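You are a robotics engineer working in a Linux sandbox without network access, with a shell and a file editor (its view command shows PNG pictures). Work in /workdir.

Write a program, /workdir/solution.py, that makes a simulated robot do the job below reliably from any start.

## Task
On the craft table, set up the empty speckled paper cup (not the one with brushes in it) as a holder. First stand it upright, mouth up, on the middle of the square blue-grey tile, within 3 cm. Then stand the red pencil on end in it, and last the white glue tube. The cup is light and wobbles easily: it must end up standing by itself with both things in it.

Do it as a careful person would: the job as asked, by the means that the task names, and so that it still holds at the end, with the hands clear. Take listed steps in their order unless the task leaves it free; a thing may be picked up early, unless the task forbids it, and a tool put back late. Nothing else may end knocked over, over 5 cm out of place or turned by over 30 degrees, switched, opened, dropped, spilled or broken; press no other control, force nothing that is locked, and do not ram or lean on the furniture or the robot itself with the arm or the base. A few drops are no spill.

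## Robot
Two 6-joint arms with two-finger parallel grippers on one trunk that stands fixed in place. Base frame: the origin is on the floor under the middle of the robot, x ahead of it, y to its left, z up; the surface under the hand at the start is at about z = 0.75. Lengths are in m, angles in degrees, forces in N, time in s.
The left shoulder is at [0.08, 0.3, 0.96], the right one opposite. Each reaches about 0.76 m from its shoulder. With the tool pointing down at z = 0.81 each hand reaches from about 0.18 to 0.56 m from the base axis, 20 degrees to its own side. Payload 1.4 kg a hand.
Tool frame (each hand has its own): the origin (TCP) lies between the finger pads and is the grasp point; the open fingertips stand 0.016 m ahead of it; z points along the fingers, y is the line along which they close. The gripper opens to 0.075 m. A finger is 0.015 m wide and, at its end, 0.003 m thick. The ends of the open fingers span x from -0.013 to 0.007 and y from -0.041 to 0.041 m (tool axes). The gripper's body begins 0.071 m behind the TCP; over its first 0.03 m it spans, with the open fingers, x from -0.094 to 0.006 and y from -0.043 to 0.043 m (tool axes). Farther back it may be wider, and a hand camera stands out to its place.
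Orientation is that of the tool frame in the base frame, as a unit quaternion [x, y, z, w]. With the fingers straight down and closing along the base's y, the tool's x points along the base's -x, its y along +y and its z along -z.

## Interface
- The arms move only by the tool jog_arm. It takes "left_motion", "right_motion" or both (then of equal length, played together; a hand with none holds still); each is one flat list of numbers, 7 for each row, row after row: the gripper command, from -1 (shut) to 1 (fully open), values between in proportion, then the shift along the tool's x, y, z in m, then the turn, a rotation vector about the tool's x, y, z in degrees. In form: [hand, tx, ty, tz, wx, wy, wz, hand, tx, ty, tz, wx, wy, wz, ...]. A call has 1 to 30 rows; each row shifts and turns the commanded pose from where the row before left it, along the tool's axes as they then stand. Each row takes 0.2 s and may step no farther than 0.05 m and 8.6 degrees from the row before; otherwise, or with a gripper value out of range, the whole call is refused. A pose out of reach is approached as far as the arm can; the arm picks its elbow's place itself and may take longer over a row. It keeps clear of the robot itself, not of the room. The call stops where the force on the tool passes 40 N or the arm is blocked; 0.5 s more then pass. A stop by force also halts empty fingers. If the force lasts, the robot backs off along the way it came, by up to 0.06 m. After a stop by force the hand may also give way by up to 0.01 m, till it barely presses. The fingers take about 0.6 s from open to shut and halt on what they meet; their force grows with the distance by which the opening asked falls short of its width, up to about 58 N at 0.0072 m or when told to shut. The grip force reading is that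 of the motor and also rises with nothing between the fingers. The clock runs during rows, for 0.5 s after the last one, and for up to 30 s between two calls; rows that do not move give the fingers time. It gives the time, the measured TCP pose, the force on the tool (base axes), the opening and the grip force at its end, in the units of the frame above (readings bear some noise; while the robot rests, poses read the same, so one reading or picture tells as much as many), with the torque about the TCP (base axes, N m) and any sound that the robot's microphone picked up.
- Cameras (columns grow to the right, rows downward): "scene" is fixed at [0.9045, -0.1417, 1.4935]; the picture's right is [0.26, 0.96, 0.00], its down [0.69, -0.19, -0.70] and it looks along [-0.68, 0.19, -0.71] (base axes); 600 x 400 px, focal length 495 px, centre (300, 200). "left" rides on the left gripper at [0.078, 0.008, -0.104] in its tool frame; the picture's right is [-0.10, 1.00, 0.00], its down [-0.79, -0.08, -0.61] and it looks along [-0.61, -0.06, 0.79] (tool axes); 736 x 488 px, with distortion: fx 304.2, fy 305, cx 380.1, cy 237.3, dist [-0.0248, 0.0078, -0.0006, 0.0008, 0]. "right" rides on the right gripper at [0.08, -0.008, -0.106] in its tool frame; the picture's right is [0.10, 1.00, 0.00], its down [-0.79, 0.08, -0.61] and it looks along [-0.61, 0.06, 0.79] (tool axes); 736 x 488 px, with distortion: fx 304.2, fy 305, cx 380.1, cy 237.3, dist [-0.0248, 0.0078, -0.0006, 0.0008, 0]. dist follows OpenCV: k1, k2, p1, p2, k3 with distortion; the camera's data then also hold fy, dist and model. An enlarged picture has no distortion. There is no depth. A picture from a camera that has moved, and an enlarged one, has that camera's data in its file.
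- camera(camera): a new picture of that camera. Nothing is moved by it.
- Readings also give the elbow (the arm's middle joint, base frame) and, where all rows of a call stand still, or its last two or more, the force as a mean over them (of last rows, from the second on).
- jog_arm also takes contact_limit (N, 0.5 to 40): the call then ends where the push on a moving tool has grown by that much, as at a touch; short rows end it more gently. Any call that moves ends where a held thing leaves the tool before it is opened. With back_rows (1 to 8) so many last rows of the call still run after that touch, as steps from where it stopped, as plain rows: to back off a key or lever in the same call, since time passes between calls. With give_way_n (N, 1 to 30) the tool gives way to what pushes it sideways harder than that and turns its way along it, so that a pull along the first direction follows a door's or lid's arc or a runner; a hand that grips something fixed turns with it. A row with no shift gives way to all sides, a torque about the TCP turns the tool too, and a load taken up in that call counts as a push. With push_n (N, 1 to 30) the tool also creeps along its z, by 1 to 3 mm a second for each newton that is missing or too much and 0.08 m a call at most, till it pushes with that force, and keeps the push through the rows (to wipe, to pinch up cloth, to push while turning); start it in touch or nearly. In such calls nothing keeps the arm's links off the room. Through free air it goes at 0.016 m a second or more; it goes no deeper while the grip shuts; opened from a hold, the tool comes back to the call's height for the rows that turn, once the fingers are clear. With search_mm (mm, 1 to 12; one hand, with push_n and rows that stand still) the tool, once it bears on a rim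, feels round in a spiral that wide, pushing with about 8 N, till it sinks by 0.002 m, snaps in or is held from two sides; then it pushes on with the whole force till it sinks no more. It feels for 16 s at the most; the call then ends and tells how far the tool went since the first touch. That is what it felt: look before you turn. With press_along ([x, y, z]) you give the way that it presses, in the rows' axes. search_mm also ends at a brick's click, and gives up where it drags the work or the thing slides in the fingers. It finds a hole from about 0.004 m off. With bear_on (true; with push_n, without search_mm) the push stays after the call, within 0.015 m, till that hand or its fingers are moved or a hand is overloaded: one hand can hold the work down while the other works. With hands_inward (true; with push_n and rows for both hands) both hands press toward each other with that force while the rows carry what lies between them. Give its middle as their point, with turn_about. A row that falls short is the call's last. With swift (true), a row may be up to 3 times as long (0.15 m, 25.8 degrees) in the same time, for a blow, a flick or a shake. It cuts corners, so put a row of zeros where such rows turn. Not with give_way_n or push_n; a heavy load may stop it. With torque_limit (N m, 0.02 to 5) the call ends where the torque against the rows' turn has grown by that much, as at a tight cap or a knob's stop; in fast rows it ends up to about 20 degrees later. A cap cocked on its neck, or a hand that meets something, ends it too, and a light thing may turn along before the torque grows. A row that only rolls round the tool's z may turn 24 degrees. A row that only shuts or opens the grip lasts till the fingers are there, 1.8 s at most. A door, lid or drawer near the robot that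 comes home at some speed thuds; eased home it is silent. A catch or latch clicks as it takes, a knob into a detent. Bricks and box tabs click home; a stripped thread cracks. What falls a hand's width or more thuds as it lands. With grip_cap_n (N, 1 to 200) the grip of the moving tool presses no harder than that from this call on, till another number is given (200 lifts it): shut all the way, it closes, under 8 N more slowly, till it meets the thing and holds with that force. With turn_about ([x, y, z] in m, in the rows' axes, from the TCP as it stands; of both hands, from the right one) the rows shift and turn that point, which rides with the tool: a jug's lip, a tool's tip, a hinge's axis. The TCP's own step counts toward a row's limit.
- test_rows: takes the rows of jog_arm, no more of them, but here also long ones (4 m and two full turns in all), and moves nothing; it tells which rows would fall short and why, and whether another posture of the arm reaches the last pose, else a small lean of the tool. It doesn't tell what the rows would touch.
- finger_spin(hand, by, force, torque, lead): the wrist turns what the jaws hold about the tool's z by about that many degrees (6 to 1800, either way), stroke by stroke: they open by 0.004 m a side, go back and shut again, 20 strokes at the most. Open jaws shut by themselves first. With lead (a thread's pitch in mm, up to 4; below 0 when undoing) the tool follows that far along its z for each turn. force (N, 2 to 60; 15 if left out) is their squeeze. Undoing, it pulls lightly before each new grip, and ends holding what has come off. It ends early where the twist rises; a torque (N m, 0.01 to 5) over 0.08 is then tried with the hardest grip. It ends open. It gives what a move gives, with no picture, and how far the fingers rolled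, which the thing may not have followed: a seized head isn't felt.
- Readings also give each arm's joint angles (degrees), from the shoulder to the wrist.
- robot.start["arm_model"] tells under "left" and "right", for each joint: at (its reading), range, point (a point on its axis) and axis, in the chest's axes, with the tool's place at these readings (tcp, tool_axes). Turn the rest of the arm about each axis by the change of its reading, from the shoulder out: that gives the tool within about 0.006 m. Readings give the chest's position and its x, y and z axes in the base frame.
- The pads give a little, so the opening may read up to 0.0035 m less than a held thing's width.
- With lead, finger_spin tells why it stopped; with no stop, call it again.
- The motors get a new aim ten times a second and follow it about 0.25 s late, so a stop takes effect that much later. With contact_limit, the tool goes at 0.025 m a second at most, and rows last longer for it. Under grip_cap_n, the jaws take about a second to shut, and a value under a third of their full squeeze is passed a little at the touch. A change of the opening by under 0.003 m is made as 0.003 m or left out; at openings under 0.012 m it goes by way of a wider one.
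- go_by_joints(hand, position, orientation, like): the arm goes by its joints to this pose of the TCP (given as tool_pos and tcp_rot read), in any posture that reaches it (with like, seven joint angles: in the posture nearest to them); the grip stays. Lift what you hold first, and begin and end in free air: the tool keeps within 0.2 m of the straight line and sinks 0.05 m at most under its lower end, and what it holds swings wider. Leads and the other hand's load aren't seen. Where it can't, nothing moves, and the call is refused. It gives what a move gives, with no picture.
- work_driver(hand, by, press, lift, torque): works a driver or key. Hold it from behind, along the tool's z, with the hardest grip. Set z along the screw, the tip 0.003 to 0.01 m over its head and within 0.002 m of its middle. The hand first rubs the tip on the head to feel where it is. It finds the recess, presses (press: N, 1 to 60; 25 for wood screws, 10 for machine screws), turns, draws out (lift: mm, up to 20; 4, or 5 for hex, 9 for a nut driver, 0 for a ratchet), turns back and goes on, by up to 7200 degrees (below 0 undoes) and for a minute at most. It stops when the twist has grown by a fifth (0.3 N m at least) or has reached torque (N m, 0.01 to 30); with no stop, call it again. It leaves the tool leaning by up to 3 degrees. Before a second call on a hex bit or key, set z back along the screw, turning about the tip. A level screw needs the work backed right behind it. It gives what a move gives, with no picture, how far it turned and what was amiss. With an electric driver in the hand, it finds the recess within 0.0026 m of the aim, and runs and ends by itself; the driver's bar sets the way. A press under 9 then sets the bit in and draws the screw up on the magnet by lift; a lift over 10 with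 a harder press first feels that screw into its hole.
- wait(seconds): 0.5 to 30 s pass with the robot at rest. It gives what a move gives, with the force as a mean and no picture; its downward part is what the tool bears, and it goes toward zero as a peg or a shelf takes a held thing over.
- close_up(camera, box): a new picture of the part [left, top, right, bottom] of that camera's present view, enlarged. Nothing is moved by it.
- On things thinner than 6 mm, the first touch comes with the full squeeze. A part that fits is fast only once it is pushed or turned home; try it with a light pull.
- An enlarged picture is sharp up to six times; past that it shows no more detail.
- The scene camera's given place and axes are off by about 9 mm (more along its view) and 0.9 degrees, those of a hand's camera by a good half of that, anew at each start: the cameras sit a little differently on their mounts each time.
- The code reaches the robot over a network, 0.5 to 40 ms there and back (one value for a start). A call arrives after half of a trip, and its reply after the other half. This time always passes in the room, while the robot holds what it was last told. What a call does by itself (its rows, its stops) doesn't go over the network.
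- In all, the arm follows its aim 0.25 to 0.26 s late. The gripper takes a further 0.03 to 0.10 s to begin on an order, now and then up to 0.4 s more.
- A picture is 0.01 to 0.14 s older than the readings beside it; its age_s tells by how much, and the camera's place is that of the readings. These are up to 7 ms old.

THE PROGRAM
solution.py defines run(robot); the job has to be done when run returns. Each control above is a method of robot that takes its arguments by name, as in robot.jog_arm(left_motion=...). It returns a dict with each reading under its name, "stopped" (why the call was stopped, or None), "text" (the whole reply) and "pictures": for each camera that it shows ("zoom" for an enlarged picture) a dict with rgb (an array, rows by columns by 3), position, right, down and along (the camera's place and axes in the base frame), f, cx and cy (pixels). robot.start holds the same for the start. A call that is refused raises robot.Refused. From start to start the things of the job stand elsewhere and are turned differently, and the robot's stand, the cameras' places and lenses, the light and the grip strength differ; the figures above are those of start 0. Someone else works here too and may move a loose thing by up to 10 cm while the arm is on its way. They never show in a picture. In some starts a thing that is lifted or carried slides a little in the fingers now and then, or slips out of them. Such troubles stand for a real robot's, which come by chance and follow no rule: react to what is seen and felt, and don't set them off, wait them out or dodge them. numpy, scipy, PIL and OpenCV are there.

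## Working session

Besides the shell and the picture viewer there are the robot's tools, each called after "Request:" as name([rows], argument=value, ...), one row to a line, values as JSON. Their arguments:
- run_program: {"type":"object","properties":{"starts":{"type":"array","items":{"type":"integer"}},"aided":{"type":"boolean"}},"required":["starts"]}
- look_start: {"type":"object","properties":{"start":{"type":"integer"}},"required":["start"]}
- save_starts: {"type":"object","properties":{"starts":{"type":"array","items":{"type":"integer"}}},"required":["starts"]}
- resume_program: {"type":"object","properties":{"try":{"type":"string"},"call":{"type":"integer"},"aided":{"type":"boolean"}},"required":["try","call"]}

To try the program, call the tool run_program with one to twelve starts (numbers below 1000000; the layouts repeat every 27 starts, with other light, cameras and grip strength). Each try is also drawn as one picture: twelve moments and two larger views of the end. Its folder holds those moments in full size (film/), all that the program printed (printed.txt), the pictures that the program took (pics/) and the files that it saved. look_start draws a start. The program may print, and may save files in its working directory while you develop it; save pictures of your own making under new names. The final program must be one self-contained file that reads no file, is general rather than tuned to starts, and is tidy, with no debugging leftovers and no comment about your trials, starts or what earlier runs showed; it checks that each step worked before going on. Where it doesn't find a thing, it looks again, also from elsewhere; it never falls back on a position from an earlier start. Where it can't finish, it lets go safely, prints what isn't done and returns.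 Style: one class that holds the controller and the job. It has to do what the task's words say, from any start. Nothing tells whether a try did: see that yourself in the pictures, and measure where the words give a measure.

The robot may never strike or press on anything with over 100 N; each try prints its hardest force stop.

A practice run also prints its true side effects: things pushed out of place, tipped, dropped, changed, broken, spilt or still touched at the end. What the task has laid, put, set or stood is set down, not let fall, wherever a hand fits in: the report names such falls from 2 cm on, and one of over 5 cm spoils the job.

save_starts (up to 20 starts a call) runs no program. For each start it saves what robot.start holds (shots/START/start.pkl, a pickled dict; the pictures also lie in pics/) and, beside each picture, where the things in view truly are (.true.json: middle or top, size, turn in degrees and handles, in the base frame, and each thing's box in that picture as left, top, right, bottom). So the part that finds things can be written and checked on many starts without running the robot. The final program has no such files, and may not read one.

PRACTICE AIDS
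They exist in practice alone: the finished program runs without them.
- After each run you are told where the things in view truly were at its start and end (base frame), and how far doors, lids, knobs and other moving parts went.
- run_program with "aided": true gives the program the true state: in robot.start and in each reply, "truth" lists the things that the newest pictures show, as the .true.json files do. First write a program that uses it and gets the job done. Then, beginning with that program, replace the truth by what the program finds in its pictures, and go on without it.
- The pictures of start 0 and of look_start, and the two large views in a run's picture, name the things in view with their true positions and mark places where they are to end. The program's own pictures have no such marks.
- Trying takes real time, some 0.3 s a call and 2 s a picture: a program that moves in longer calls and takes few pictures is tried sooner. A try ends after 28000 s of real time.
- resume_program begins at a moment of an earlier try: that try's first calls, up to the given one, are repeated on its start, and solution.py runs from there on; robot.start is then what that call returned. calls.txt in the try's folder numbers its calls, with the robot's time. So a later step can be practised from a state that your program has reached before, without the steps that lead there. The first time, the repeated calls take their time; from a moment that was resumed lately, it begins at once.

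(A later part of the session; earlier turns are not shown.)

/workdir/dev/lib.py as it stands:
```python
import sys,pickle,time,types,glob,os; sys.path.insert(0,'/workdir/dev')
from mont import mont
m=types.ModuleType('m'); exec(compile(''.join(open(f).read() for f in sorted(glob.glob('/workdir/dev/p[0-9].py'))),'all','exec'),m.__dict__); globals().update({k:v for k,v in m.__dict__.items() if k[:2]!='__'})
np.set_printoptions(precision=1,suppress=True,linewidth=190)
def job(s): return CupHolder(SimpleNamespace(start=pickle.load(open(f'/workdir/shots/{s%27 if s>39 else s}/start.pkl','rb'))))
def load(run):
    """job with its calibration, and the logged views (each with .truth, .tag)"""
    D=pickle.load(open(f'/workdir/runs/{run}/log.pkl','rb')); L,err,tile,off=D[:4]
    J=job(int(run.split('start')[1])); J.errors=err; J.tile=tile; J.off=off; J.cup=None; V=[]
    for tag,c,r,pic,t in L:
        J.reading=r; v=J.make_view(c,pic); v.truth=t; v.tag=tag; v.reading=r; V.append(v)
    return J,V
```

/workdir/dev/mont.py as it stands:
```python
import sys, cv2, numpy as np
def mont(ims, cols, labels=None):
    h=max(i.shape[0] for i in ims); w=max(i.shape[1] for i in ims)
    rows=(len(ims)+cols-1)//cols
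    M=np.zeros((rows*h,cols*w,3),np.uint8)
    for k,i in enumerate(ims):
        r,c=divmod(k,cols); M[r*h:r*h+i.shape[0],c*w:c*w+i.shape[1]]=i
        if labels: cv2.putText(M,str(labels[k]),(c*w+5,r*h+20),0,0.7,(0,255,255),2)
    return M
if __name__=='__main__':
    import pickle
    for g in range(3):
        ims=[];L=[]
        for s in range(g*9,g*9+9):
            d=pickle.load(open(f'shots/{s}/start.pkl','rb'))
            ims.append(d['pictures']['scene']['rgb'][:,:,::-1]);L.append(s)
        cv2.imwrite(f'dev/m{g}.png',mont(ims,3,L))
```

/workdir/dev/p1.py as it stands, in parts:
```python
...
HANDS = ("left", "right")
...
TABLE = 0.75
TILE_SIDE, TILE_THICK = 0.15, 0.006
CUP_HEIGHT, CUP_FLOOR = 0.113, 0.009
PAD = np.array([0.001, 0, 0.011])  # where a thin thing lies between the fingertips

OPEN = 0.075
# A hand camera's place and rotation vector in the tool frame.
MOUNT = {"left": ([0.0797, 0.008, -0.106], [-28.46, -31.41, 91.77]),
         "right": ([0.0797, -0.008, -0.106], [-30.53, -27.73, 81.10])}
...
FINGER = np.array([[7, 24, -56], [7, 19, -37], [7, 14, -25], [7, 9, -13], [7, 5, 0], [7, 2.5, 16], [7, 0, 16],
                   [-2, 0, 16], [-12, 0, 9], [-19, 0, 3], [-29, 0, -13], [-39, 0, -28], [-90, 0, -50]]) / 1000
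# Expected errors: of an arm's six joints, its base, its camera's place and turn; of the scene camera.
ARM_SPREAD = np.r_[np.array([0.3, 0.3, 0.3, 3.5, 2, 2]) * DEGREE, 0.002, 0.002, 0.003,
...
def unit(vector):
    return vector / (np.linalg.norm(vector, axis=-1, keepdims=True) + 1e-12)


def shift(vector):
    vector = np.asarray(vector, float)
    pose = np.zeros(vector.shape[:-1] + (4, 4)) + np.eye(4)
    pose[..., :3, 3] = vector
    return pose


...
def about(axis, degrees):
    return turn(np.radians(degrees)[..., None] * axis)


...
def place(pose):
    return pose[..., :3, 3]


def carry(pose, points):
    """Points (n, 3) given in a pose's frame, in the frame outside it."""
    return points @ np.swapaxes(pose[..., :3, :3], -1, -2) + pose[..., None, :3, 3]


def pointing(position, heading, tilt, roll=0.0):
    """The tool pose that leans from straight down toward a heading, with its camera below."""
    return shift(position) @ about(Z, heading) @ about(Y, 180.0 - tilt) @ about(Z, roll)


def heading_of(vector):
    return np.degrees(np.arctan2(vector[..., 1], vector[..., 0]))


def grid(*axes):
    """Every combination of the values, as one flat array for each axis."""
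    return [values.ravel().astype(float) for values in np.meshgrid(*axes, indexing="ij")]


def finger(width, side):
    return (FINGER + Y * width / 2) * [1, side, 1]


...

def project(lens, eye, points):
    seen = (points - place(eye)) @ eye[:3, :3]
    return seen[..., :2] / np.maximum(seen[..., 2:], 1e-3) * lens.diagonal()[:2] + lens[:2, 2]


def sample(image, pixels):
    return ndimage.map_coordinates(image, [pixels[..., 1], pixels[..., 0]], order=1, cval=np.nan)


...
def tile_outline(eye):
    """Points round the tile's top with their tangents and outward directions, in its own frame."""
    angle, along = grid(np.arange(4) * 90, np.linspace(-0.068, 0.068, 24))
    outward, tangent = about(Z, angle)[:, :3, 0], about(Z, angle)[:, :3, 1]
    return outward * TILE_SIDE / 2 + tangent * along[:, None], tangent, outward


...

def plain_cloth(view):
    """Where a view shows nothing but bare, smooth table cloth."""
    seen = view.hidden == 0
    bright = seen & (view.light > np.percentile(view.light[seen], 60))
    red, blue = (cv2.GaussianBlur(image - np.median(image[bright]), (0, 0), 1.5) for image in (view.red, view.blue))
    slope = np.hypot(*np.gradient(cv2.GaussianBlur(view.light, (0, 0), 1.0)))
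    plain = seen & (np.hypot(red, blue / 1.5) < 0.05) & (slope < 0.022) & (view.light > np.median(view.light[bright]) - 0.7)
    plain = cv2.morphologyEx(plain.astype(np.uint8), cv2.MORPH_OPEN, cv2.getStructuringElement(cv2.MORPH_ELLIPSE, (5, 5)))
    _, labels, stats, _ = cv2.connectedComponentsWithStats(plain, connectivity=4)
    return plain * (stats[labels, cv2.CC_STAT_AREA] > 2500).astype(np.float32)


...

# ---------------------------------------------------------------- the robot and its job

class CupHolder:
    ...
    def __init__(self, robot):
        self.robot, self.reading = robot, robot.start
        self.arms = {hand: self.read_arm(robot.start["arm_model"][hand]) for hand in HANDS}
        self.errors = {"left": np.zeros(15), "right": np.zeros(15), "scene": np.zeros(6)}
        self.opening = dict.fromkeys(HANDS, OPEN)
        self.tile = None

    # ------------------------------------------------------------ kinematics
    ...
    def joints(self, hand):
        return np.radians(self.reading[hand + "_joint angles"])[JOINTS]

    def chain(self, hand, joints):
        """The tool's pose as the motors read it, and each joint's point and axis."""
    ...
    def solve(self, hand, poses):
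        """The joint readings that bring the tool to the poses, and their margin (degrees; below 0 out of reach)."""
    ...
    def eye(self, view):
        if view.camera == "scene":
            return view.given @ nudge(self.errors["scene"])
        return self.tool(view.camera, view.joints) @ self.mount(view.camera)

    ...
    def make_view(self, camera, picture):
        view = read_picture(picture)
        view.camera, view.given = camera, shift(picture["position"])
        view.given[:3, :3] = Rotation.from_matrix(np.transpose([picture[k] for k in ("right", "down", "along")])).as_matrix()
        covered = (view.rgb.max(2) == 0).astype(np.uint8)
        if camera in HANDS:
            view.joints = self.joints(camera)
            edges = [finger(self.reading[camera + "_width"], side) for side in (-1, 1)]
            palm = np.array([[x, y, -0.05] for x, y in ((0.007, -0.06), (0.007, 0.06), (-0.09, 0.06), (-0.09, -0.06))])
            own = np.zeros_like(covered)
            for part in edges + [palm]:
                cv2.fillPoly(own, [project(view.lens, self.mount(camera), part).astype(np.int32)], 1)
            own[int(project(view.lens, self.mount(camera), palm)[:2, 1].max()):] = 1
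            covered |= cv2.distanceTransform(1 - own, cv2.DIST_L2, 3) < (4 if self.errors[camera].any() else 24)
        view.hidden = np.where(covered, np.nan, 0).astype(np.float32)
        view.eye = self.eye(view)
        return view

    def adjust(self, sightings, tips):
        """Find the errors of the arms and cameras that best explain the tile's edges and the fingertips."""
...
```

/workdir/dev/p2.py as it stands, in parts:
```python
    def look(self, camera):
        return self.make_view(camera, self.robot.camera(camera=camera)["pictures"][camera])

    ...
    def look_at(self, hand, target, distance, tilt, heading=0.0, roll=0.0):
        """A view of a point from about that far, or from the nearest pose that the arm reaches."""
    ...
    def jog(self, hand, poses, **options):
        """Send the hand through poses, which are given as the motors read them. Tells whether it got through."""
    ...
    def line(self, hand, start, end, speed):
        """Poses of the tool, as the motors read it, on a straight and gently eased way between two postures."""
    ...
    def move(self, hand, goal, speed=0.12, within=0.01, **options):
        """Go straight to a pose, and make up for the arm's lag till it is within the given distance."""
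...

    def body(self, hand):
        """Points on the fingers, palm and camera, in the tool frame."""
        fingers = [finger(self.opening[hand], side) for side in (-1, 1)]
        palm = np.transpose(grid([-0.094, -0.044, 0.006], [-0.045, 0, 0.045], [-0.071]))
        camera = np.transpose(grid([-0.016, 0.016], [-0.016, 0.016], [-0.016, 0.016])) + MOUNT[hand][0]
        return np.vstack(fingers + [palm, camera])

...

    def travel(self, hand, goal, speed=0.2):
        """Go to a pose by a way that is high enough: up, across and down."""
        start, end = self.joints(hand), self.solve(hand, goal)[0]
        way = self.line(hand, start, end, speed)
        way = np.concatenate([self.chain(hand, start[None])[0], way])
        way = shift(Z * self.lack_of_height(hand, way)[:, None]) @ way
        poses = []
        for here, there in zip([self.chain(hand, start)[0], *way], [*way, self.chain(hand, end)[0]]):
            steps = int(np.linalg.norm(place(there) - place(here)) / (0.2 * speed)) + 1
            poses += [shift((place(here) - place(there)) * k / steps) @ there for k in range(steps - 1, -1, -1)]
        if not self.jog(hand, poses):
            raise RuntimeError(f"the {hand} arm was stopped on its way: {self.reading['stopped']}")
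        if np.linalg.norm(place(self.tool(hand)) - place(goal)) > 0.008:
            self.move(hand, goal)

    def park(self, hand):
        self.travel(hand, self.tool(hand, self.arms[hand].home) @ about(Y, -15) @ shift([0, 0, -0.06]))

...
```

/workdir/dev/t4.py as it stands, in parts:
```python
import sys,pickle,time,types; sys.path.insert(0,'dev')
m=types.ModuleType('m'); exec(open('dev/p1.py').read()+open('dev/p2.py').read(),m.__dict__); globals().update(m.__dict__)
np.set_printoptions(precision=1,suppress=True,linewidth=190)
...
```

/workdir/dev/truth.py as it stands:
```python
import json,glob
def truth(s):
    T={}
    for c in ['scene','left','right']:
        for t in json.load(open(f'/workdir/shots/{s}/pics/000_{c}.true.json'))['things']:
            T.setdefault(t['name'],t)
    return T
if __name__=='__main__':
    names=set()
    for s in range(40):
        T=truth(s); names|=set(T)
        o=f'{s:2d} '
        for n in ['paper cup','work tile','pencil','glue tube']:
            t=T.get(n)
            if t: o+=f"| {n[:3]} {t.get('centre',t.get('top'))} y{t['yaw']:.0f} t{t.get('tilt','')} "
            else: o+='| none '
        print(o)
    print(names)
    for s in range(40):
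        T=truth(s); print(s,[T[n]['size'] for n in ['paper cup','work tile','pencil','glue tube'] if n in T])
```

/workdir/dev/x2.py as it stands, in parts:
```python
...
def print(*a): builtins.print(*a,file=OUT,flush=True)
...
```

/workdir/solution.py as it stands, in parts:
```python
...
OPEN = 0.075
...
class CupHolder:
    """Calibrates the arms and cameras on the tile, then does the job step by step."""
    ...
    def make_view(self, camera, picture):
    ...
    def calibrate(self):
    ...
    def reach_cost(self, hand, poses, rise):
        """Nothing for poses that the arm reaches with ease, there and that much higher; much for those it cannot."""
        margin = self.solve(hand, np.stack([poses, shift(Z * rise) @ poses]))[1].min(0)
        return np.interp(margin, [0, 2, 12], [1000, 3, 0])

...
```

View /workdir/dev/m0.png

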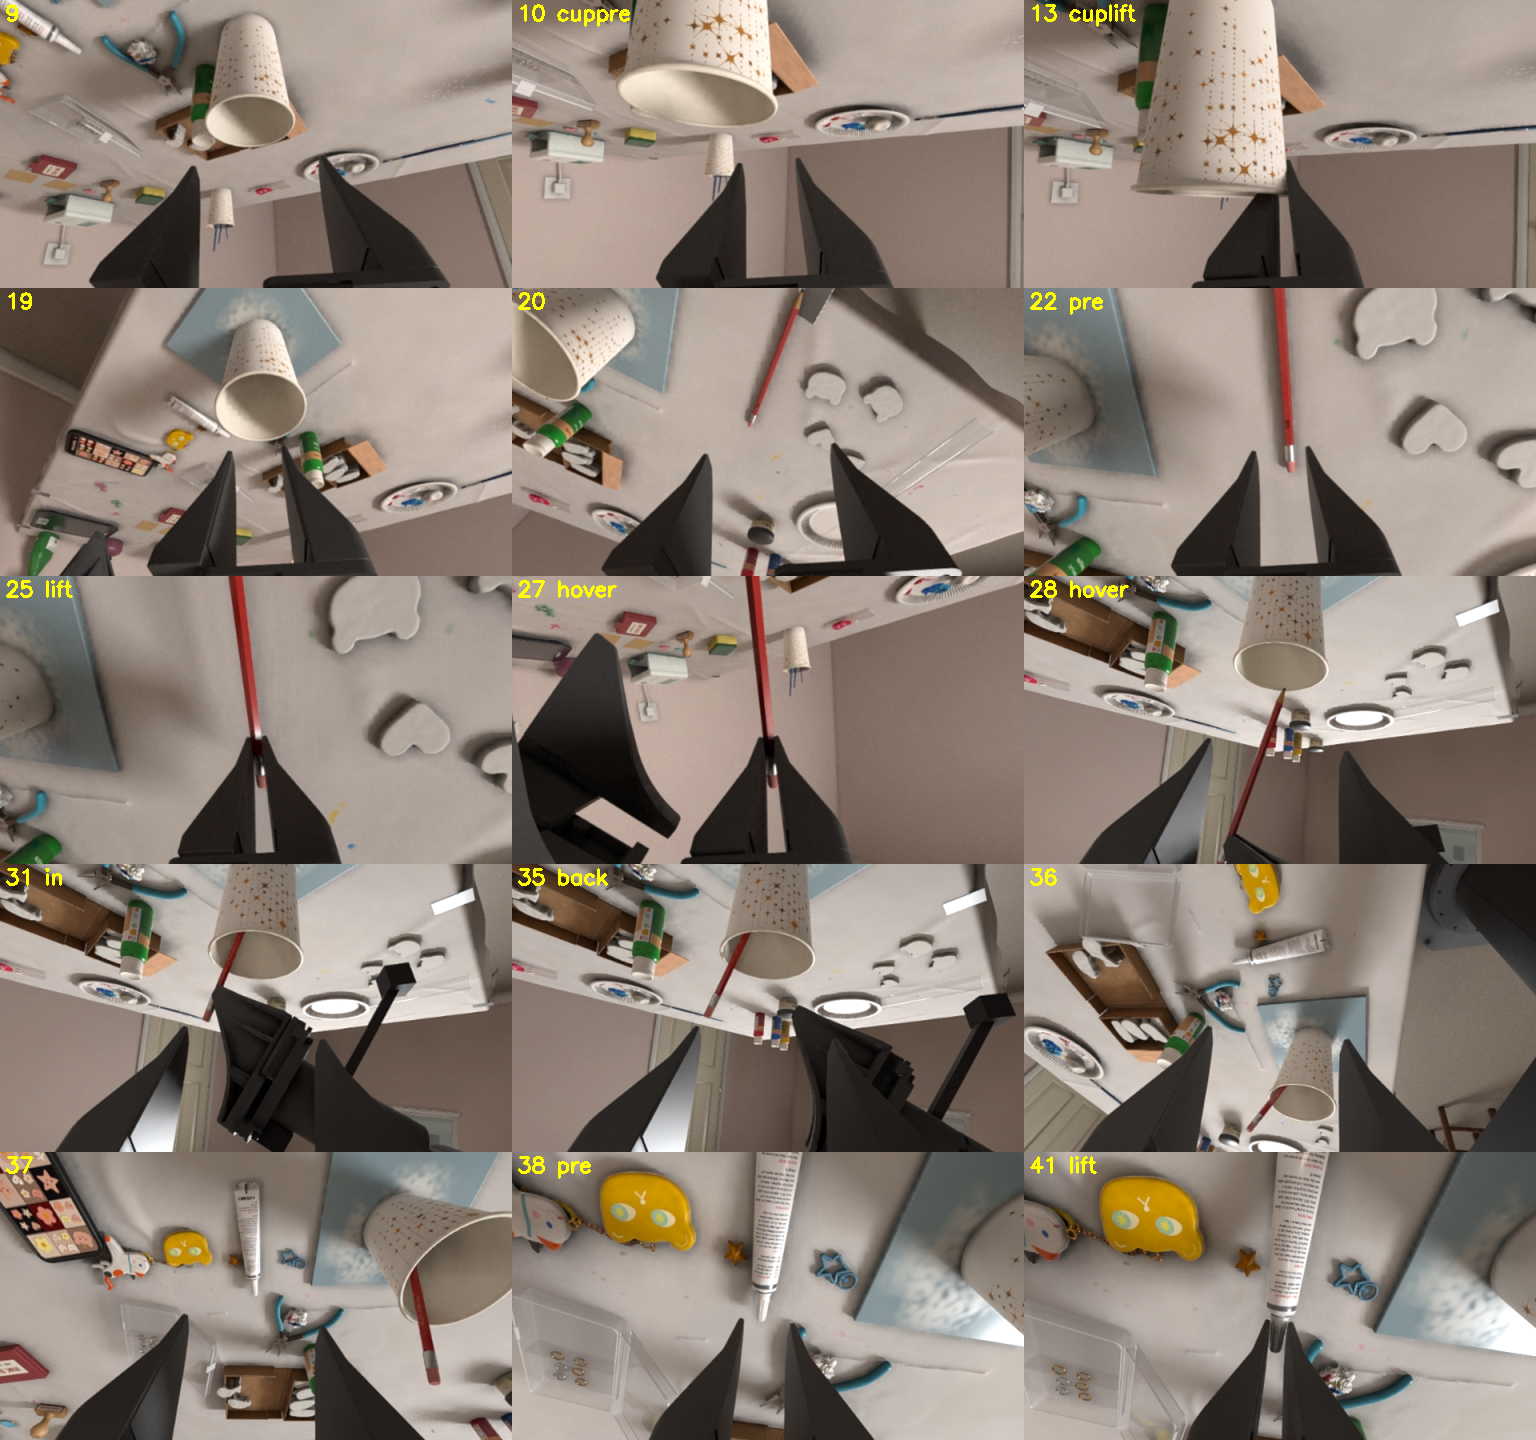

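```bash
cd /workdir; cp -r dev dev_ctx2 2>/dev/null; python - <<'E'
import re
s=open('dev/p1.py').read()
s=s.replace('''    return ndimage.map_coordinates(image, [pixels[..., 1], pixels[..., 0]], order=1, cval=np.nan)
''','''    """The image's values at the pixels; NaN outside it."""
    count = pixels.size // 2
    rows = np.resize(pixels.astype(np.float32), (count // 256 + 1, 256, 2))
    values = cv2.remap(image, rows, None, cv2.INTER_LINEAR, borderValue=(np.nan,) * 4)
    return values.reshape(-1, *image.shape[2:])[:count].reshape(pixels.shape[:-1] + image.shape[2:])
''')
a=s.index('def plain_cloth'); b=s.index('# ---------------------------------------------------------------- the robot and its job')
s=s[:a]+'''def bare_cloth(view, known):
    """How far (pixels) each pixel is from anything but bare cloth and the known things, given as their points."""
    seen = view.hidden == 0
    plain = seen & (view.detail < 0.006) & (np.hypot(view.red, view.blue / 1.5) < 0.13) & (view.light > -0.8)
    plain = cv2.morphologyEx(plain.astype(np.uint8), cv2.MORPH_OPEN, np.ones((5, 5), np.uint8))
    _, labels, stats, _ = cv2.connectedComponentsWithStats(plain, connectivity=4)
    plain *= stats[labels, cv2.CC_STAT_AREA] > 2500
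    for points in known:
        hull = cv2.convexHull(project(view.lens, view.eye, points).clip(-999, 1999).astype(np.int32))
        cv2.fillConvexPoly(plain, hull, 1)
        cv2.polylines(plain, [hull], True, 1, 15)
    _, labels, stats, _ = cv2.connectedComponentsWithStats(1 - plain)
    plain |= stats[labels, cv2.CC_STAT_AREA] < 40
    return cv2.distanceTransform(plain * seen, cv2.DIST_L2, 3)


def crowding(maps, points, margin):
    """From 0 to 1 for each point: 0 if some view shows bare cloth behind it and for the margin around it."""
    room = np.zeros(points.shape[:-1])
    for view, bare in maps:
        depth = (points - place(view.eye)) @ view.eye[:3, 2]
        room = np.fmax(room, sample(bare, project(view.lens, view.eye, points)) * depth / view.lens[0, 0])
    return np.maximum(1 - room / margin, 0) * np.interp(points[..., 2] - TABLE, [0.075, 0.11], [1, 0])


def minimise(cost, seeds, spread, keep=30, rounds=9):
    """The row of numbers with the least cost, and that cost: the best seeds are varied in ever smaller steps."""
    random = np.random.default_rng(0)
    for step in range(rounds):
        best = seeds[np.concatenate([cost(seeds[i:i + 2000]) for i in range(0, len(seeds), 2000)]).argsort()[:keep]]
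        seeds = np.vstack([best, np.repeat(best, 16, 0) + random.normal(size=(16 * len(best), len(spread)))
                           * spread * 0.72 ** step])
    return best[0], cost(best[:1])[0]


# ---------------------------------------------------------------- the things

def radius(thing, z, column=2):
    return np.interp(z, thing.shape[:, 0], thing.shape[:, column])


def skin(thing, rings=9, around=8):
    """Points on a thing's surface. Its frame has the origin at its foot and z along its axis."""
    z, angle = grid(np.linspace(0, thing.length, rings), np.arange(around) * 2 * np.pi / around)
    return np.c_[radius(thing, z, 1) * np.cos(angle), radius(thing, z, 2) * np.sin(angle), z]


def middle(thing, pose):
    return place(pose) + pose[..., :3, 2] * thing.length / 2


def lying(thing, x, y, heading):
    """The pose of a thing that lies on the table, x down, with its middle at x, y and its top toward the heading."""
    position = np.stack(np.broadcast_arrays(x, y, TABLE + thing.rest[0]), -1)
    return shift(position) @ about(Z, heading) @ about(Y, 90 + thing.rest[1]) @ shift(-Z * thing.length / 2)


def hold(height, lean, twist=0.0):
    """The tool's pose in a thing's frame when it grips it at that height, camera and fingers toward its foot."""
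    return shift(Z * height[:, None]) @ about(Z, twist) @ about(Y, 90 + lean) @ shift(-PAD)


def either_end(thing, holds, costs):
    return np.concatenate([holds, shift(Z * thing.length) @ about(X, 180.0) @ holds]), np.tile(costs, 2)


def standing_holds(thing):
    """The holds from which a thing can be stood up, with how awkward each is."""
    if thing is CUP:
        side, lean = grid([1, -1], [40, 32, 48])
        holds = shift(Y * side[:, None] * 0.038 + Z * (CUP.length - 0.005)) @ about(X, -6 * side) @ about(Y, 90 + lean)
        return holds, np.abs(lean - 40) / 8
    height, lean, twist = grid(thing.heights, thing.leans, [0, -7, 7])
    return either_end(thing, hold(height, lean, twist), np.abs(lean - thing.leans[0]) / 6 + np.abs(twist) / 5)


def moving_holds(thing):
    """The holds that will do for laying a thing down elsewhere, with how awkward each is."""
    if thing is CUP:
        side, lean = grid([1, -1], [5, 15, 25])
        holds = shift(Y * side[:, None] * 0.038 + Z * (CUP.length - 0.005)) @ about(X, -6 * side) @ about(Y, 90 + lean)
        return holds, np.zeros(len(holds))
    height, lean, twist = grid(thing.middles, [-30, -15, 0, 15], [0, -10, 10])
    awkward = np.abs(lean) / 30 + np.abs(twist) / 6 + np.abs(height - thing.length / 2) * 20
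    return either_end(thing, hold(height, lean, twist), awkward)


def gap(thing, pose, points):
    """How far points are from a thing; for the cup, from its wall."""
    own = (points - place(pose)) @ pose[:3, :3]
    height = np.clip(own[..., 2], 0, thing.length)
    outside = np.hypot(own[..., 0], own[..., 1]) - radius(thing, height)
    return np.hypot(outside if thing is CUP else np.maximum(outside, 0), own[..., 2] - height)


# shape: rows of height and the two half-widths; rest: the height of its middle and its slope when it lies;
# heights, leans: where and how it is gripped for standing it up; middles: where for moving it.
TILE = SimpleNamespace(name="tile", outline=tile_outline, edge=tile_edge)
CUP = SimpleNamespace(name="paper cup", length=0.113, shape=np.array([[0, 29, 29], [113, 40, 40]]) / 1000,
                      rest=(0.035, -6.0), opening=0.032, squeeze=12, widths=(0.002, 0.013))
PENCIL = SimpleNamespace(name="pencil", length=0.172, shape=np.array([[0, 4, 4], [172, 4, 4]]) / 1000,
                         rest=(0.0036, 0.0), opening=0.028, squeeze=20, widths=(0.004, 0.011),
                         heights=(0.125, 0.137), leans=(12, 4, -4), middles=(0.05, 0.068, 0.086))
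TUBE = SimpleNamespace(name="glue tube", length=0.12,
                       shape=np.array([[0, 1, 12], [95, 9.5, 9.5], [99, 5, 5], [120, 3, 3]]) / 1000,
                       rest=(0.006, -4.0), opening=0.034, squeeze=20, widths=(0.012, 0.026),
                       heights=(0.078,), leans=(22, 16, 10), middles=(0.047, 0.058))


'''+s[b:]
s=s.replace("CUP_HEIGHT, CUP_FLOOR = 0.113, 0.009","CUP_FLOOR = 0.009\nSAFE_HEIGHT = 0.885  # over all that stands on the table")
s=s.replace('''[-39, 0, -28], [-90, 0, -50]]) / 1000''','''[-39, 0, -28],
                   [-56, 0, -35], [-73, 0, -43], [-90, 0, -50]]) / 1000''')
s=s.replace('''        self.tile = None
''','''        self.tile = self.cup = self.held = None
        self.inside = {}  # the poses of the things in the cup, by name
''',1)
s=s.replace('''        view.eye = self.eye(view)
        return view
''','''        view.eye = self.eye(view)
        balance(view)
        return view
''')
s=s.replace('''def project(lens''','''def balance(view):
    """Measure a view's brightness and colours from those of the cloth, the commonest bright thing in it."""
    seen = view.hidden == 0
    cloth = seen & (view.light > np.percentile(view.light[seen], 60))
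    for image in (view.light, view.red, view.blue):
        image -= np.median(image[cloth])
    band = cv2.GaussianBlur(view.light, (0, 0), 0.6) - cv2.GaussianBlur(view.light, (0, 0), 2.0)
    view.detail = np.sqrt(cv2.GaussianBlur(band ** 2, (0, 0), 1.5))


def project(lens''')
open('dev/p1.py','w').write(s)

s=open('dev/p2.py').read()
a=s.index('    def body(self'); b=s.index('    def travel(')
s=s[:a]+'''    def body(self, hand, opening=None):
        """Points on the fingers, palm and camera, in the tool frame."""
        fingers = [finger(self.opening[hand] if opening is None else opening, side) for side in (-1, 1)]
        palm = np.transpose(grid(np.linspace(-0.094, 0.006, 5), np.linspace(-0.045, 0.045, 4), [-0.071]))
        back = np.transpose(grid([-0.094, 0.006], [-0.045, 0.045], [-0.11]))
        camera = np.transpose(grid([-0.016, 0.016], [-0.016, 0.016], [-0.016, 0.016])) + MOUNT[hand][0]
        return np.vstack(fingers + [palm, back, camera])

    def lack_of_height(self, hand, poses):
        """How far each pose would have to rise for the hand and its load to pass over all that stands on the table."""
        points = self.body(hand)
        if self.held and self.held.hand == hand:
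            points = np.vstack([points, carry(np.linalg.inv(self.held.grip), skin(self.held.thing))])
        points, safe = carry(poses, points), SAFE_HEIGHT
        if self.cup is not None:
            top = self.cup[2, 3] + 0.015 + (PENCIL.length + CUP_FLOOR if self.inside else CUP.length)
            safe = np.interp(np.linalg.norm((points - place(self.cup))[..., :2], axis=-1), [0.08, 0.11], [max(top, safe), safe])
        return np.maximum((safe - points[..., 2]).max(-1), 0)

'''+s[b:]
open('dev/p2.py','w').write(s)
E
cat > dev/p3.py <<'E'

    # ------------------------------------------------------------ planning

    def room_maps(self, thing, pose, views):
        known = [carry(pose, skin(thing, around=16)), carry(self.tile, tile_outline(None)[0])]
        return [(view, bare_cloth(view, known)) for view in views]

    def clutter_cost(self, points, maps):
        """How badly each set of points fits among the things on the table; the lowest points count most."""
        low = np.interp(points[..., 2] - TABLE, [0.008, 0.016], [1, 0])
        cost = crowding(maps, points, 0.012 - 0.006 * low)
        over_tile = np.abs((points - place(self.tile)) @ self.tile[:3, :2]).max(-1) < TILE_SIDE / 2 + 0.005
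        cost = np.maximum(cost, low * over_tile) * (0.5 + 2.5 * low)
        return cost.sum(-1) + self.near_cup(points, 0.025)

    def near_cup(self, points, margin):
        """A cost for each set of points that comes nearer than the margin to the cup or to what stands in it."""
        if self.cup is None:
            return 0
        gaps = [gap(CUP, self.cup, points)] + [gap(thing, pose, points) for thing, pose in self.inside.values()]
        return sum(60 * np.maximum(1 - each.min(-1) / margin, 0) ** 2 for each in gaps)

    def reach_cost(self, hand, poses, rise):
        """Nothing for poses that the arm reaches with ease, there and that much higher; much for those it cannot."""
        margin = self.solve(hand, np.stack([poses, shift(Z * rise) @ poses]))[1].min(0)
        return np.interp(margin, [0, 2, 12], [1000, 3, 0])

    def grasps(self, hand, thing, poses, holds):
        """The tool's poses for the holds on a thing; on a thin one the fingertips just touch what it lies on."""
        grasps = poses @ holds
        if thing is CUP:
            return grasps
        ground = middle(thing, poses)[..., 2] - thing.rest[0]
        return shift(Z * (ground - carry(grasps, self.body(hand, thing.opening))[..., 2].min(-1))[..., None]) @ grasps

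    def grasp_cost(self, hand, thing, grasps, maps):
        points = carry(grasps, self.body(hand, thing.opening))
        return self.clutter_cost(points, maps) + 1e4 * np.maximum(TABLE - 0.004 - points[..., 2].min(-1), 0)

    def plan_pick(self, hand, thing, pose, maps, detour_cost):
        """The grasp to take a thing with and, if it cannot well be stood up from where it lies, where to lay it first."""
        standing, awkward = standing_holds(thing)
        poses = pose[None]
        if thing is CUP and pose[2, 2] > 0.7:
            swing = np.arange(-40, 41, 10.0)
            poses = shift(place(pose)) @ about(Z, self.azimuth(hand, place(pose)) + swing)
            own_side = standing[:, 1, 3] * (1 if hand == "left" else -1) > 0
            awkward, detour_cost = awkward + np.abs(swing)[:, None] / 10 + 6 * ~own_side, np.inf
        grasps = self.grasps(hand, thing, poses[:, None], standing)
        cost = awkward + self.grasp_cost(hand, thing, grasps, maps) + self.reach_cost(hand, grasps, 0.05)
        turned, best = np.unravel_index(cost.argmin(), cost.shape)
        direct = SimpleNamespace(cost=cost.min(), hand=hand, pose=poses[turned], hold=standing[best], spot=None)
        if direct.cost < detour_cost + 1:
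            return direct

        moving, first = moving_holds(thing)
        grasps = self.grasps(hand, thing, pose, moving)
        first = first + self.grasp_cost(hand, thing, grasps, maps) + self.reach_cost(hand, grasps, 0.05)
        usable, handy = first.argsort()[:8], awkward < 1.1
        steps, here = np.arange(-0.16, 0.161, 0.02), middle(thing, pose)
        dx, dy, swing = grid(steps, steps, np.arange(-180, 180, 10))
        spots = lying(thing, here[0] + dx, here[1] + dy, heading_of(pose[:3, 2]) + swing)[:, None]
        along, across = grid(np.linspace(-0.008, thing.length + 0.008, 12), [-1, 0, 1])
        print_ = np.c_[0 * along, across * (radius(thing, along) + 0.008), along]
        cost = 10 * np.hypot(dx, dy) + np.abs(swing) / 90 + self.clutter_cost(carry(spots[:, 0], print_), maps)
        kept = cost.argsort()[:1500]
        spots, cost = spots[kept], cost[kept]
        grasps = self.grasps(hand, thing, spots, standing[handy])
        second = cost[:, None] + awkward[handy] + self.grasp_cost(hand, thing, grasps, maps)
        kept = np.unravel_index(second.argsort(None)[:2500], second.shape)
        spots, cost = spots[kept[0]], second[kept] + self.reach_cost(hand, grasps[kept], 0.05)
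        kept = cost.argsort()[:100]
        spots, cost = spots[kept], cost[kept]
        grasps = self.grasps(hand, thing, spots, moving[usable])
        cost = cost[:, None] + first[usable] + self.grasp_cost(hand, thing, grasps, maps) + self.reach_cost(hand, grasps, 0.05)
        spot, best = np.unravel_index(cost.argmin(), cost.shape)
        detour = SimpleNamespace(cost=cost.min() + detour_cost, hand=hand, pose=pose, hold=moving[usable[best]], spot=spots[spot, 0])
        return min(direct, detour, key=lambda plan: plan.cost)

    def plan_entry(self):
        """The tool's pose that stands the held thing in the cup, leaning away from the hand, and the pose above it."""
        hand, thing = self.held.hand, self.held.thing
        in_tool = np.linalg.inv(self.held.grip)
        foot, top = sorted(carry(in_tool, np.array([0 * Z, thing.length * Z])), key=lambda end: -end[0] - end[2])
        load, body = carry(in_tool, skin(thing)), self.body(hand, self.reading[hand + "_width"] + 0.008)
        azimuth, floor = self.azimuth(hand, place(self.cup)), place(self.cup) + Z * CUP_FLOOR

        def poses(values):
            x, y, drop, heading, tilt, roll = values.T
            return pointing(floor + np.c_[x, y, np.abs(drop)], azimuth + heading, tilt, roll) @ shift(-foot)

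        def cost(values):
            tool = poses(values)
            axis, own = tool[:, :3, :3] @ unit(top - foot), carry(tool, load) - place(self.cup)
            outward = np.hypot(own[..., 0], own[..., 1]) - radius(CUP, own[..., 2])
            wall = np.where(own[..., 2] < CUP.length + 0.015, outward, -1).max(-1)
            lean = np.degrees(np.arccos(axis[:, 2]))
            total = 60 * np.maximum(wall / 0.008 + 1, 0) ** 2 + ((lean - thing.lean) / 6) ** 2
            total += (values[:, 2] / 0.008) ** 2 + (values[:, 3] / 25) ** 2 + (values[:, 5] / 12) ** 2
            total += (np.hypot(*(values[:, :2] - thing.foot * unit(axis[:, :2])).T) / 0.01) ** 2
            for lifted in (tool, shift(Z * 0.03) @ tool, shift(Z * 0.06) @ tool):
                total += self.near_cup(carry(lifted, body), 0.011)
                for other, pose in self.inside.values():
                    total += 6 * np.maximum(1 - gap(other, pose, carry(lifted, load)).min(-1) / 0.008, 0) ** 2
            near = total < np.percentile(total, 25) + 1e-9
            total[near] += self.reach_cost(hand, tool[near], 0.12)
            return total + 2000 * ~near

        seeds = np.transpose(grid([-0.012, 0, 0.012], [-0.012, 0, 0.012], [0.002, 0.015, 0.03], [-25, 0, 25], range(10, 85, 8), [0]))
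        best, total = minimise(cost, seeds, [0.005, 0.005, 0.005, 10, 5, 6])
        self.entry_debug = best, total
        if total > 200:
            raise RuntimeError(f"the {thing.name} sits so in the fingers that it cannot go into the cup")
        entry = poses(best[None])[0]
        return entry, shift(Z * (CUP.length + 0.012 - CUP_FLOOR - abs(best[2]))) @ entry

    # ------------------------------------------------------------ handling

    def take(self, thing, plan):
        """Look at the thing once more from just above, grip it and lift it a little."""
        hand = plan.hand
        self.opening[hand] = thing.opening
        self.travel(hand, shift(Z * 0.045) @ self.grasps(hand, thing, plan.pose, plan.hold))
        pose = self.find_again(thing, plan.pose, self.look(hand))
        grasp = self.grasps(hand, thing, pose, plan.hold)
        self.move(hand, shift(Z * 0.028) @ grasp, speed=0.06, within=0.002)
        if thing is CUP:
            self.move(hand, grasp, speed=0.05, within=0.002)
        else:
            self.move(hand, shift(Z * 0.012) @ grasp, speed=0.05, within=0.002)
            self.move(hand, grasp, speed=0.03)
            self.press_down(hand)
        self.grip(hand, 0, grip_cap_n=thing.squeeze)
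        self.held = SimpleNamespace(hand=hand, thing=thing, grip=np.linalg.inv(pose) @ self.tool(hand), source=pose)
        self.check_grip()
        self.move(hand, shift(Z * LIFT) @ self.tool(hand), speed=0.05)
        self.check_grip()

    def press_down(self, hand):
        """Seat the fingertips on the table; friction in the joints may hold them above it."""
        self.jog(hand, [self.chain(hand, self.joints(hand))[0]] * 5, push_n=2, press_along=(-self.tool(hand)[2, :3]).tolist())

    def check_grip(self):
        least, most = self.held.thing.widths
        if not least < self.reading[self.held.hand + "_width"] < most:
            raise RuntimeError(f"the {self.held.thing.name} is not between the fingers")

    def bring(self, pose, maps):
        """Carry the held thing to just above a pose: low if the way is clear, else over everything."""
        hand, thing, grip = self.held.hand, self.held.thing, self.held.grip
        goal = shift(Z * LIFT) @ pose @ grip
        way = self.line(hand, self.joints(hand), self.solve(hand, goal)[0], 0.05)
        way = way @ np.linalg.inv(self.chain(hand, self.joints(hand))[0]) @ self.tool(hand)
        points = carry(way, np.vstack([self.body(hand), carry(np.linalg.inv(grip), skin(thing))]))
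        blocked = crowding(maps, points, 0.003) * (points[..., 2] > TABLE + 0.04)
        self.bring_debug = blocked.sum(-1).max(), points[..., 2].min(), np.max(self.near_cup(points, 0.02))
        if blocked.sum(-1).max() < 6 and points[..., 2].min() > TABLE + 0.01 and np.max(self.near_cup(points, 0.02)) < 5:
            self.move(hand, goal, speed=0.08, within=0.003)
        else:
            self.travel(hand, goal, speed=0.12)
        self.check_grip()

    def set_down(self, pose):
        """Lower the held thing to a pose, let go and lift the hand off it."""
        hand, thing = self.held.hand, self.held.thing
        goal = shift(-Z * 0.001) @ pose @ self.held.grip
        self.move(hand, goal, speed=0.03, within=0.002)
        self.held = None
        self.grip(hand, thing.opening)
        self.move(hand, shift(Z * 0.05) @ self.tool(hand), speed=0.08)

    def pick(self, thing, pose, views):
        """Take a thing so that it can be stood up, laying it down in a handier place first where that is needed."""
        for detours in range(3):
            maps = self.room_maps(thing, pose, views)
            plans = []
            for hand in self.hands_for(thing, middle(thing, pose)):
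                plans.append(self.plan_pick(hand, thing, pose, maps, 3 + 15 * detours ** 2))
                if plans[-1].cost < 40:
                    break
            plan = self.plan_debug = min(plans, key=lambda plan: plan.cost)
            if plan.cost > 500:
                break
            self.park(other(plan.hand))
            self.take(thing, plan)
            if plan.spot is None:
                return maps
            self.bring(plan.spot, maps)
            self.set_down(plan.spot)
            pose, views = self.find(thing, plan.spot)
        raise RuntimeError(f"the {thing.name} lies where neither hand can take it")

    def hands_for(self, thing, point):
        """Both hands, the one on the point's side first; the cup is rather taken with the left."""
        return HANDS if point[1] > (-0.1 if thing is CUP else self.tile[1, 3]) else HANDS[::-1]

    def stand_cup(self, pose, views):
        self.cup = None
        maps = self.pick(CUP, pose, views)
        hand = self.held.hand

        def upright():
            swing = np.arange(-30, 31, 10.0)
            grip = self.held.grip
            heading = self.azimuth(hand, place(self.tile)) - heading_of(grip[:3, 2])
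            poses = shift(place(self.tile)) @ about(Z, heading + swing)
            return poses[(self.reach_cost(hand, poses @ grip, 0.06) + np.abs(swing) / 10).argmin()]

        self.bring(upright(), maps)
        self.measure_grip([self.look(hand), self.look("scene")])
        self.move(hand, shift(Z * 0.012) @ upright() @ self.held.grip, speed=0.05, within=0.003)
        self.check_grip()
        self.set_down(upright())
        self.cup = shift(place(self.tile))

    def stand_in_cup(self, thing):
        self.pick(thing, *self.find(thing))
        hand, watcher = self.held.hand, other(self.held.hand)
        self.refresh_cup(self.look_at(watcher, place(self.cup) + Z * 0.15, 0.18, 45))
        entry, above = self.plan_entry()
        for _ in range(3):
            self.travel(hand, shift(Z * self.lack_of_height(hand, above)) @ above, speed=0.12)
            self.check_grip()
            moved = self.measure_grip([self.look(hand), self.look(watcher)])
            entry, above = self.plan_entry()
            if moved < 0.008:
                break
        self.move(hand, above, speed=0.06, within=0.003)
        self.move(hand, shift(Z * 0.035) @ entry, speed=0.06, within=0.002)
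        self.move(hand, entry, speed=0.03, within=0.002)
        self.check_grip()
        self.inside[thing.name] = thing, self.tool(hand) @ np.linalg.inv(self.held.grip)
        self.held = None
        self.grip(hand, self.reading[hand + "_width"] + 0.008)
        self.move(hand, self.tool(hand) @ shift(-Z * 0.06), speed=0.05)
E
python - <<'E'
s=open('/workdir/dev/p1.py').read()
s=s.replace("OPEN = 0.075\n","OPEN = 0.075\nLIFT = 0.028\n")
s=s.replace("leans=(12, 4, -4), middles","leans=(12, 4, -4), lean=14, foot=0.003, middles").replace("leans=(22, 16, 10), middles","leans=(22, 16, 10), lean=24, foot=-0.013, middles")
s=s.replace("def finger(width",'''def other(hand):
    return HANDS[1 - HANDS.index(hand)]


def finger(width''')
open('/workdir/dev/p1.py','w').write(s)
s=open('/workdir/dev/p3.py').read()
s=s.replace("for other, pose in","for neighbour, pose in").replace("gap(other, pose","gap(neighbour, pose")
open('/workdir/dev/p3.py','w').write(s)
E
python dev/truth.py | head -27 | cut -c1-190; python -c "
import pickle;d=pickle.load(open('shots/1/start.pkl','rb'));print(d['arm_model']['left']['range'])"
```

```text
 0 | pap [0.552, 0.018, 0.806] y-90 t0 | wor [0.305, 0.085, 0.756] y94 t | pen [0.509, 0.137, 0.754] y155 t0 | glu [0.391, -0.147, 0.756] y-86 t86 
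 1 | pap [0.602, 0.018, 0.806] y-90 t0 | wor [0.42, 0.0, 0.756] y-90 t | pen [0.391, 0.195, 0.754] y-174 t0 | glu [0.441, -0.147, 0.756] y-86 t86 
 2 | pap [0.602, 0.018, 0.806] y-90 t0 | wor [0.354, -0.024, 0.756] y174 t | pen [0.382, 0.124, 0.754] y31 t0 | glu [0.441, -0.147, 0.756] y-86 t86 
 3 | pap [0.602, 0.018, 0.806] y-90 t0 | wor [0.351, -0.002, 0.756] y3 t | pen [0.543, 0.159, 0.754] y-159 t0 | glu [0.441, -0.147, 0.756] y-86 t86 
 4 | pap [0.552, 0.068, 0.806] y-90 t0 | wor [0.37, 0.05, 0.756] y-90 t | pen [0.481, 0.293, 0.754] y-10 t0 | glu [0.391, -0.097, 0.756] y-86 t86 
 5 | pap [0.602, 0.018, 0.806] y-90 t0 | wor [0.362, -0.014, 0.756] y-82 t | pen [0.555, 0.244, 0.754] y100 t0 | glu [0.441, -0.147, 0.756] y-86 t86 
 6 | pap [0.552, 0.068, 0.806] y-90 t0 | wor [0.318, 0.023, 0.756] y-95 t | pen [0.43, 0.171, 0.754] y-25 t0 | glu [0.391, -0.097, 0.756] y-86 t86 
 7 | pap [0.652, -0.032, 0.806] y-90 t0 | wor [0.427, -0.044, 0.756] y87 t | pen [0.433, 0.15, 0.754] y2 t0 | glu [0.491, -0.197, 0.756] y-86 t86 
 8 | pap [0.602, 0.018, 0.806] y-90 t0 | wor [0.381, 0.009, 0.756] y-95 t | pen [0.54, 0.17, 0.754] y167 t0 | glu [0.441, -0.147, 0.756] y-86 t86 
 9 | pap [0.602, 0.018, 0.806] y-90 t0 | wor [0.37, 0.042, 0.756] y175 t | pen [0.57, 0.206, 0.754] y-161 t0 | glu [0.441, -0.147, 0.756] y-86 t86 
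10 | pap [0.602, -0.032, 0.806] y-90 t0 | wor [0.37, 0.027, 0.756] y-57 t | pen [0.533, 0.128, 0.754] y105 t0 | glu [0.441, -0.197, 0.756] y-86 t86 
11 | pap [0.602, 0.018, 0.806] y-90 t0 | wor [0.382, 0.008, 0.756] y-100 t | pen [0.549, 0.186, 0.754] y5 t0 | glu [0.441, -0.147, 0.756] y-86 t86 
12 | pap [0.602, 0.018, 0.806] y-90 t0 | wor [0.42, 0.0, 0.756] y-90 t | pen [0.461, 0.178, 0.754] y161 t0 | glu [0.441, -0.147, 0.756] y-86 t86 
13 | pap [0.602, -0.032, 0.806] y-90 t0 | wor [0.414, -0.004, 0.756] y92 t | pen [0.451, 0.127, 0.754] y7 t0 | glu [0.441, -0.197, 0.756] y-86 t86 
14 | pap [0.602, 0.068, 0.806] y-90 t0 | wor [0.375, 0.043, 0.756] y1 t | pen [0.377, 0.214, 0.754] y-6 t0 | glu [0.441, -0.097, 0.756] y-86 t86 
15 | pap [0.652, 0.018, 0.806] y-90 t0 | wor [0.427, 0.014, 0.756] y2 t | pen [0.539, 0.144, 0.754] y12 t0 | glu [0.491, -0.147, 0.756] y-86 t86 
16 | pap [0.602, -0.032, 0.806] y-90 t0 | wor [0.359, -0.05, 0.756] y-95 t | pen [0.509, 0.197, 0.754] y4 t0 | glu [0.441, -0.197, 0.756] y-86 t86 
17 | pap [0.602, 0.018, 0.806] y-90 t0 | wor [0.42, 0.0, 0.756] y-90 t | pen [0.328, 0.176, 0.754] y-89 t0 | glu [0.441, -0.147, 0.756] y-86 t86 
18 | pap [0.552, 0.018, 0.806] y-90 t0 | wor [0.347, 0.013, 0.756] y-3 t | pen [0.522, 0.23, 0.754] y17 t0 | glu [0.391, -0.147, 0.756] y-86 t86 
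19 | pap [0.652, 0.018, 0.806] y-90 t0 | wor [0.47, 0.0, 0.756] y-90 t | pen [0.559, 0.249, 0.754] y-89 t0 | glu [0.491, -0.147, 0.756] y-86 t86 
20 | pap [0.602, 0.068, 0.806] y-90 t0 | wor [0.408, 0.058, 0.756] y85 t | pen [0.471, 0.214, 0.754] y-2 t0 | glu [0.441, -0.097, 0.756] y-86 t86 
21 | pap [0.652, 0.018, 0.806] y-90 t0 | wor [0.429, 0.043, 0.756] y-159 t | pen [0.498, 0.182, 0.754] y163 t0 | glu [0.491, -0.147, 0.756] y-86 t86 
22 | pap [0.652, -0.032, 0.806] y-90 t0 | wor [0.426, -0.015, 0.756] y-43 t | pen [0.616, 0.147, 0.754] y9 t0 | glu [0.491, -0.197, 0.756] y-86 t86 
23 | pap [0.602, -0.032, 0.806] y-90 t0 | wor [0.42, -0.05, 0.756] y-90 t | pen [0.524, 0.173, 0.754] y-27 t0 | glu [0.441, -0.197, 0.756] y-86 t86 
24 | pap [0.602, -0.032, 0.806] y-90 t0 | wor [0.401, -0.05, 0.756] y101 t | pen [0.443, 0.155, 0.754] y175 t0 | glu [0.441, -0.197, 0.756] y-86 t86 
25 | pap [0.552, 0.018, 0.806] y-90 t0 | wor [0.351, 0.04, 0.756] y-113 t | pen [0.332, 0.189, 0.754] y180 t0 | glu [0.391, -0.147, 0.756] y-86 t86 
26 | pap [0.552, 0.068, 0.806] y-90 t0 | wor [0.316, 0.046, 0.756] y86 t | pen [0.497, 0.238, 0.754] y-157 t0 | glu [0.391, -0.097, 0.756] y-86 t86 
[[-148.0, 173.0], [-88.0, 118.0], [0.0, 0.0], [2.0, 175.0], [-88.0, 88.0], [2.0, 178.0], [-118.0, 118.0]]Exception ignored on flushing sys.stdout:
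BrokenPipeError: [Errno 32] Broken pipe
```

```bash
cd /workdir; cat > dev/x3.py <<'E'

import pickle,builtins,time,traceback
OUT=open('out.txt','w')
def print(*a): builtins.print(*a,file=OUT,flush=True)
np.set_printoptions(precision=1,suppress=True,linewidth=190)
LOG=[]
def run(robot):
    J=CupHolder(robot); T={t['name']:t for t in robot.start['truth']}
    cam=robot.camera; S=SimpleNamespace(tag='cal',off=np.zeros(3))
    def look(c):
        r=cam(camera=c); t={t['name']:t for t in r['truth']}; T.update(t)
        LOG.append((S.tag,c,{k:v for k,v in J.reading.items() if k not in('truth','pictures')},r['pictures'][c],t,dict(held=J.held and (J.held.hand,J.held.thing.name,J.held.grip),cup=J.cup,inside={k:v[1] for k,v in J.inside.items()})))
        return J.make_view(c,r['pictures'][c])
    J.look=look
    def tr(n): return f"{n[:3]} {(np.array(T[n]['centre'])*1e3).round().astype(int)} y{T[n]['yaw']:.0f} t{T[n]['tilt']}"
    def true(thing):
        t=T[thing.name]; c=np.array(t['centre'])+S.off
        if thing is CUP: return shift([c[0],c[1],TABLE if c[2]<.809 else TABLE+.006])
        p=lying(thing,c[0],c[1],t['yaw']+(0 if thing is PENCIL else 90))
        return p@shift(Z*.002) if thing is TUBE else p
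    def find(thing,near=None):
        S.tag='find '+thing.name; look('scene')
        if thing.name not in T: J.look_at('left',np.array([.45,.2,.75]),0.22,15)
        c=middle(thing,true(thing)); h=J.hands_for(thing,c)[0]; J.park(other(h)); J.opening[h]=OPEN; s=1 if h=='left' else -1
        if thing is CUP: views=[J.look_at(h,c,0.2,20,0,0),J.look_at(h,c+Z*.02,0.15,30,-s*25,s*30)]
        else: views=[J.look_at(h,c,0.2,15,0,s*50),J.look_at(h,c,0.17,5,0,-s*30)]
        print('found',tr(thing.name)); S.tag='pre '+thing.name
        return true(thing),[v for v in views if v]
    def find_again(thing,pose,view):
        p=J.plan_debug; print('plan',p.hand,round(p.cost,1),place(p.hold)*1e3,p.hold[:3,2]*100,p.spot is not None and (middle(thing,p.spot)*1e3,heading_of(p.spot[:3,2]).round()))
        new=true(thing); S.tag='held '+thing.name
        if np.linalg.norm(middle(thing,new)-middle(thing,pose))>.01: print('MOVED',tr(thing.name)); raise RuntimeError('moved')
        return pose
    def measure_grip(views):
        th=J.held.thing; tool=J.tool(J.held.hand); c=np.array(T[th.name]['centre'])+S.off
        print('inhand',tr(th.name),((c-middle(th,tool@np.linalg.inv(J.held.grip)))@tool[:3,:3])*1e3,J.reading[J.held.hand+'_width']); return 0
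    def refresh_cup(view): J.cup=true(CUP)
    J.find,J.find_again,J.measure_grip,J.refresh_cup=find,find_again,measure_grip,refresh_cup
    grip=J.grip
    def grip2(hand,opening,**k):
        rel=opening>0 and J.held is None and S.tag.startswith('held') and len(J.inside)
        n=S.tag[5:]
        if rel: look(other(hand)); print(' before',tr(n),tr('paper cup'))
        w=grip(hand,opening,**k)
        if rel: look(other(hand)); print(' after ',tr(n),tr('paper cup'))
        if opening==0: print(' shut',w)
        return w
    J.grip=grip2
    try:
        J.calibrate(); S.off=(place(J.tile)-T['work tile']['top'])*[1,1,0]; print('cal',round(J.fit,2),S.off*1e3)
        for thing in (CUP,PENCIL,TUBE):
            for k in range(3):
                try:
                    if thing is CUP: J.stand_cup(*find(CUP)); print('bring',J.bring_debug)
                    else: J.stand_in_cup(thing); print('entry',J.entry_debug[0]*[1e3,1e3,1e3,1,1,1],round(J.entry_debug[1],1))
                    break
                except RuntimeError as e:
                    print('ERR',e,J.reading['stopped'],J.reading['left_width'],J.reading['right_width'])
                    if J.held:
                        h=J.held.hand; J.held=None; S.tag='lost'; look(h); look('scene'); J.opening[h]=OPEN; J.park(h)
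            S.tag='check '+thing.name
            h='right' if thing is TUBE else 'left'; J.opening[h]=OPEN; J.park(h); J.park(other(h)); look('scene')
            J.look_at(other(h),place(J.cup)+Z*.08,0.17,10); J.park(other(h)); print('end',tr(thing.name),tr('paper cup'))
    except Exception as e: print(traceback.format_exc())
    pickle.dump((LOG,J.errors,J.tile,S.off),open('log.pkl','wb'))
E
sed -i 's/for tag,c,r,pic,t in L:/for tag,c,r,pic,t,*x in L:/; s/v.reading=r; V/v.reading=r; v.x=x and x[0]; V/' dev/lib.py
cat dev/p[0-9].py dev/x3.py > solution.py
cat > dev/t5.py <<'E'
from lib import *
J,V=load('009_start1')
def true(thing,v):
    t=v.truth[thing.name]; c=np.array(t['centre'])+J.off
    if thing is CUP: return shift([c[0],c[1],TABLE if c[2]<.809 else TABLE+.006])
    return lying(thing,c[0],c[1],t['yaw']+(0 if thing is PENCIL else 90))
ims=[]
for thing,idx,h in((CUP,[9],'left'),(PENCIL,[20,21],'left'),(TUBE,[36,37],'right')):
    vs=[V[i] for i in idx]; pose=true(thing,vs[0]); t=time.time()
    maps=J.room_maps(thing,pose,vs)
    for v,b in maps: ims.append(cv2.resize((v.rgb[...,::-1]*(0.4+0.8*np.minimum(b,3)/3)[...,None]).clip(0,255).astype(np.uint8),None,fx=.7,fy=.7))
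    p=J.plan_pick(h,thing,pose,maps,3); print(time.time()-t,p.cost,place(p.hold)*1e3,p.hold[:3,2]*100,p.spot is not None and (middle(thing,p.spot)*1e3,heading_of(p.spot[:3,2])))
    if thing is CUP: J.cup=true(CUP,V[19]); continue
    J.held=SimpleNamespace(hand=h,thing=thing,grip=standing_holds(thing)[0][0]); J.reading=dict(J.reading); J.reading[h+'_width']=.007 if thing is PENCIL else .019
    t=time.time(); e,a=J.plan_entry(); print(time.time()-t,J.entry_debug[0]*[1e3,1e3,1e3,1,1,1],J.entry_debug[1])
    J.inside[thing.name]=thing,e@np.linalg.inv(J.held.grip); J.held=None
cv2.imwrite('dev/m0.png',mont(ims,3))
E
python dev/t5.py
```

```text
0.04784202575683594 1.1295737731498954 [  0.  38. 108.] [ 76.6  -6.7 -63.9] False
1.1872990131378174 16.3665342024005 [-10.8  -1.3  45.2] [99.  12.2  7. ] False
0.5467207431793213 [ 2.  -1.6  0.2 -0.8 64.3 -0.1] 0.006822404851869101
1.2195799350738525 34.1164017500564 [-10.7   0.   80.9] [ 98.5   0.  -17.4] False
0.6137180328369141 [-14.8   0.   20.9  -4.4  48.9   1.9] 8.813654872326238
```

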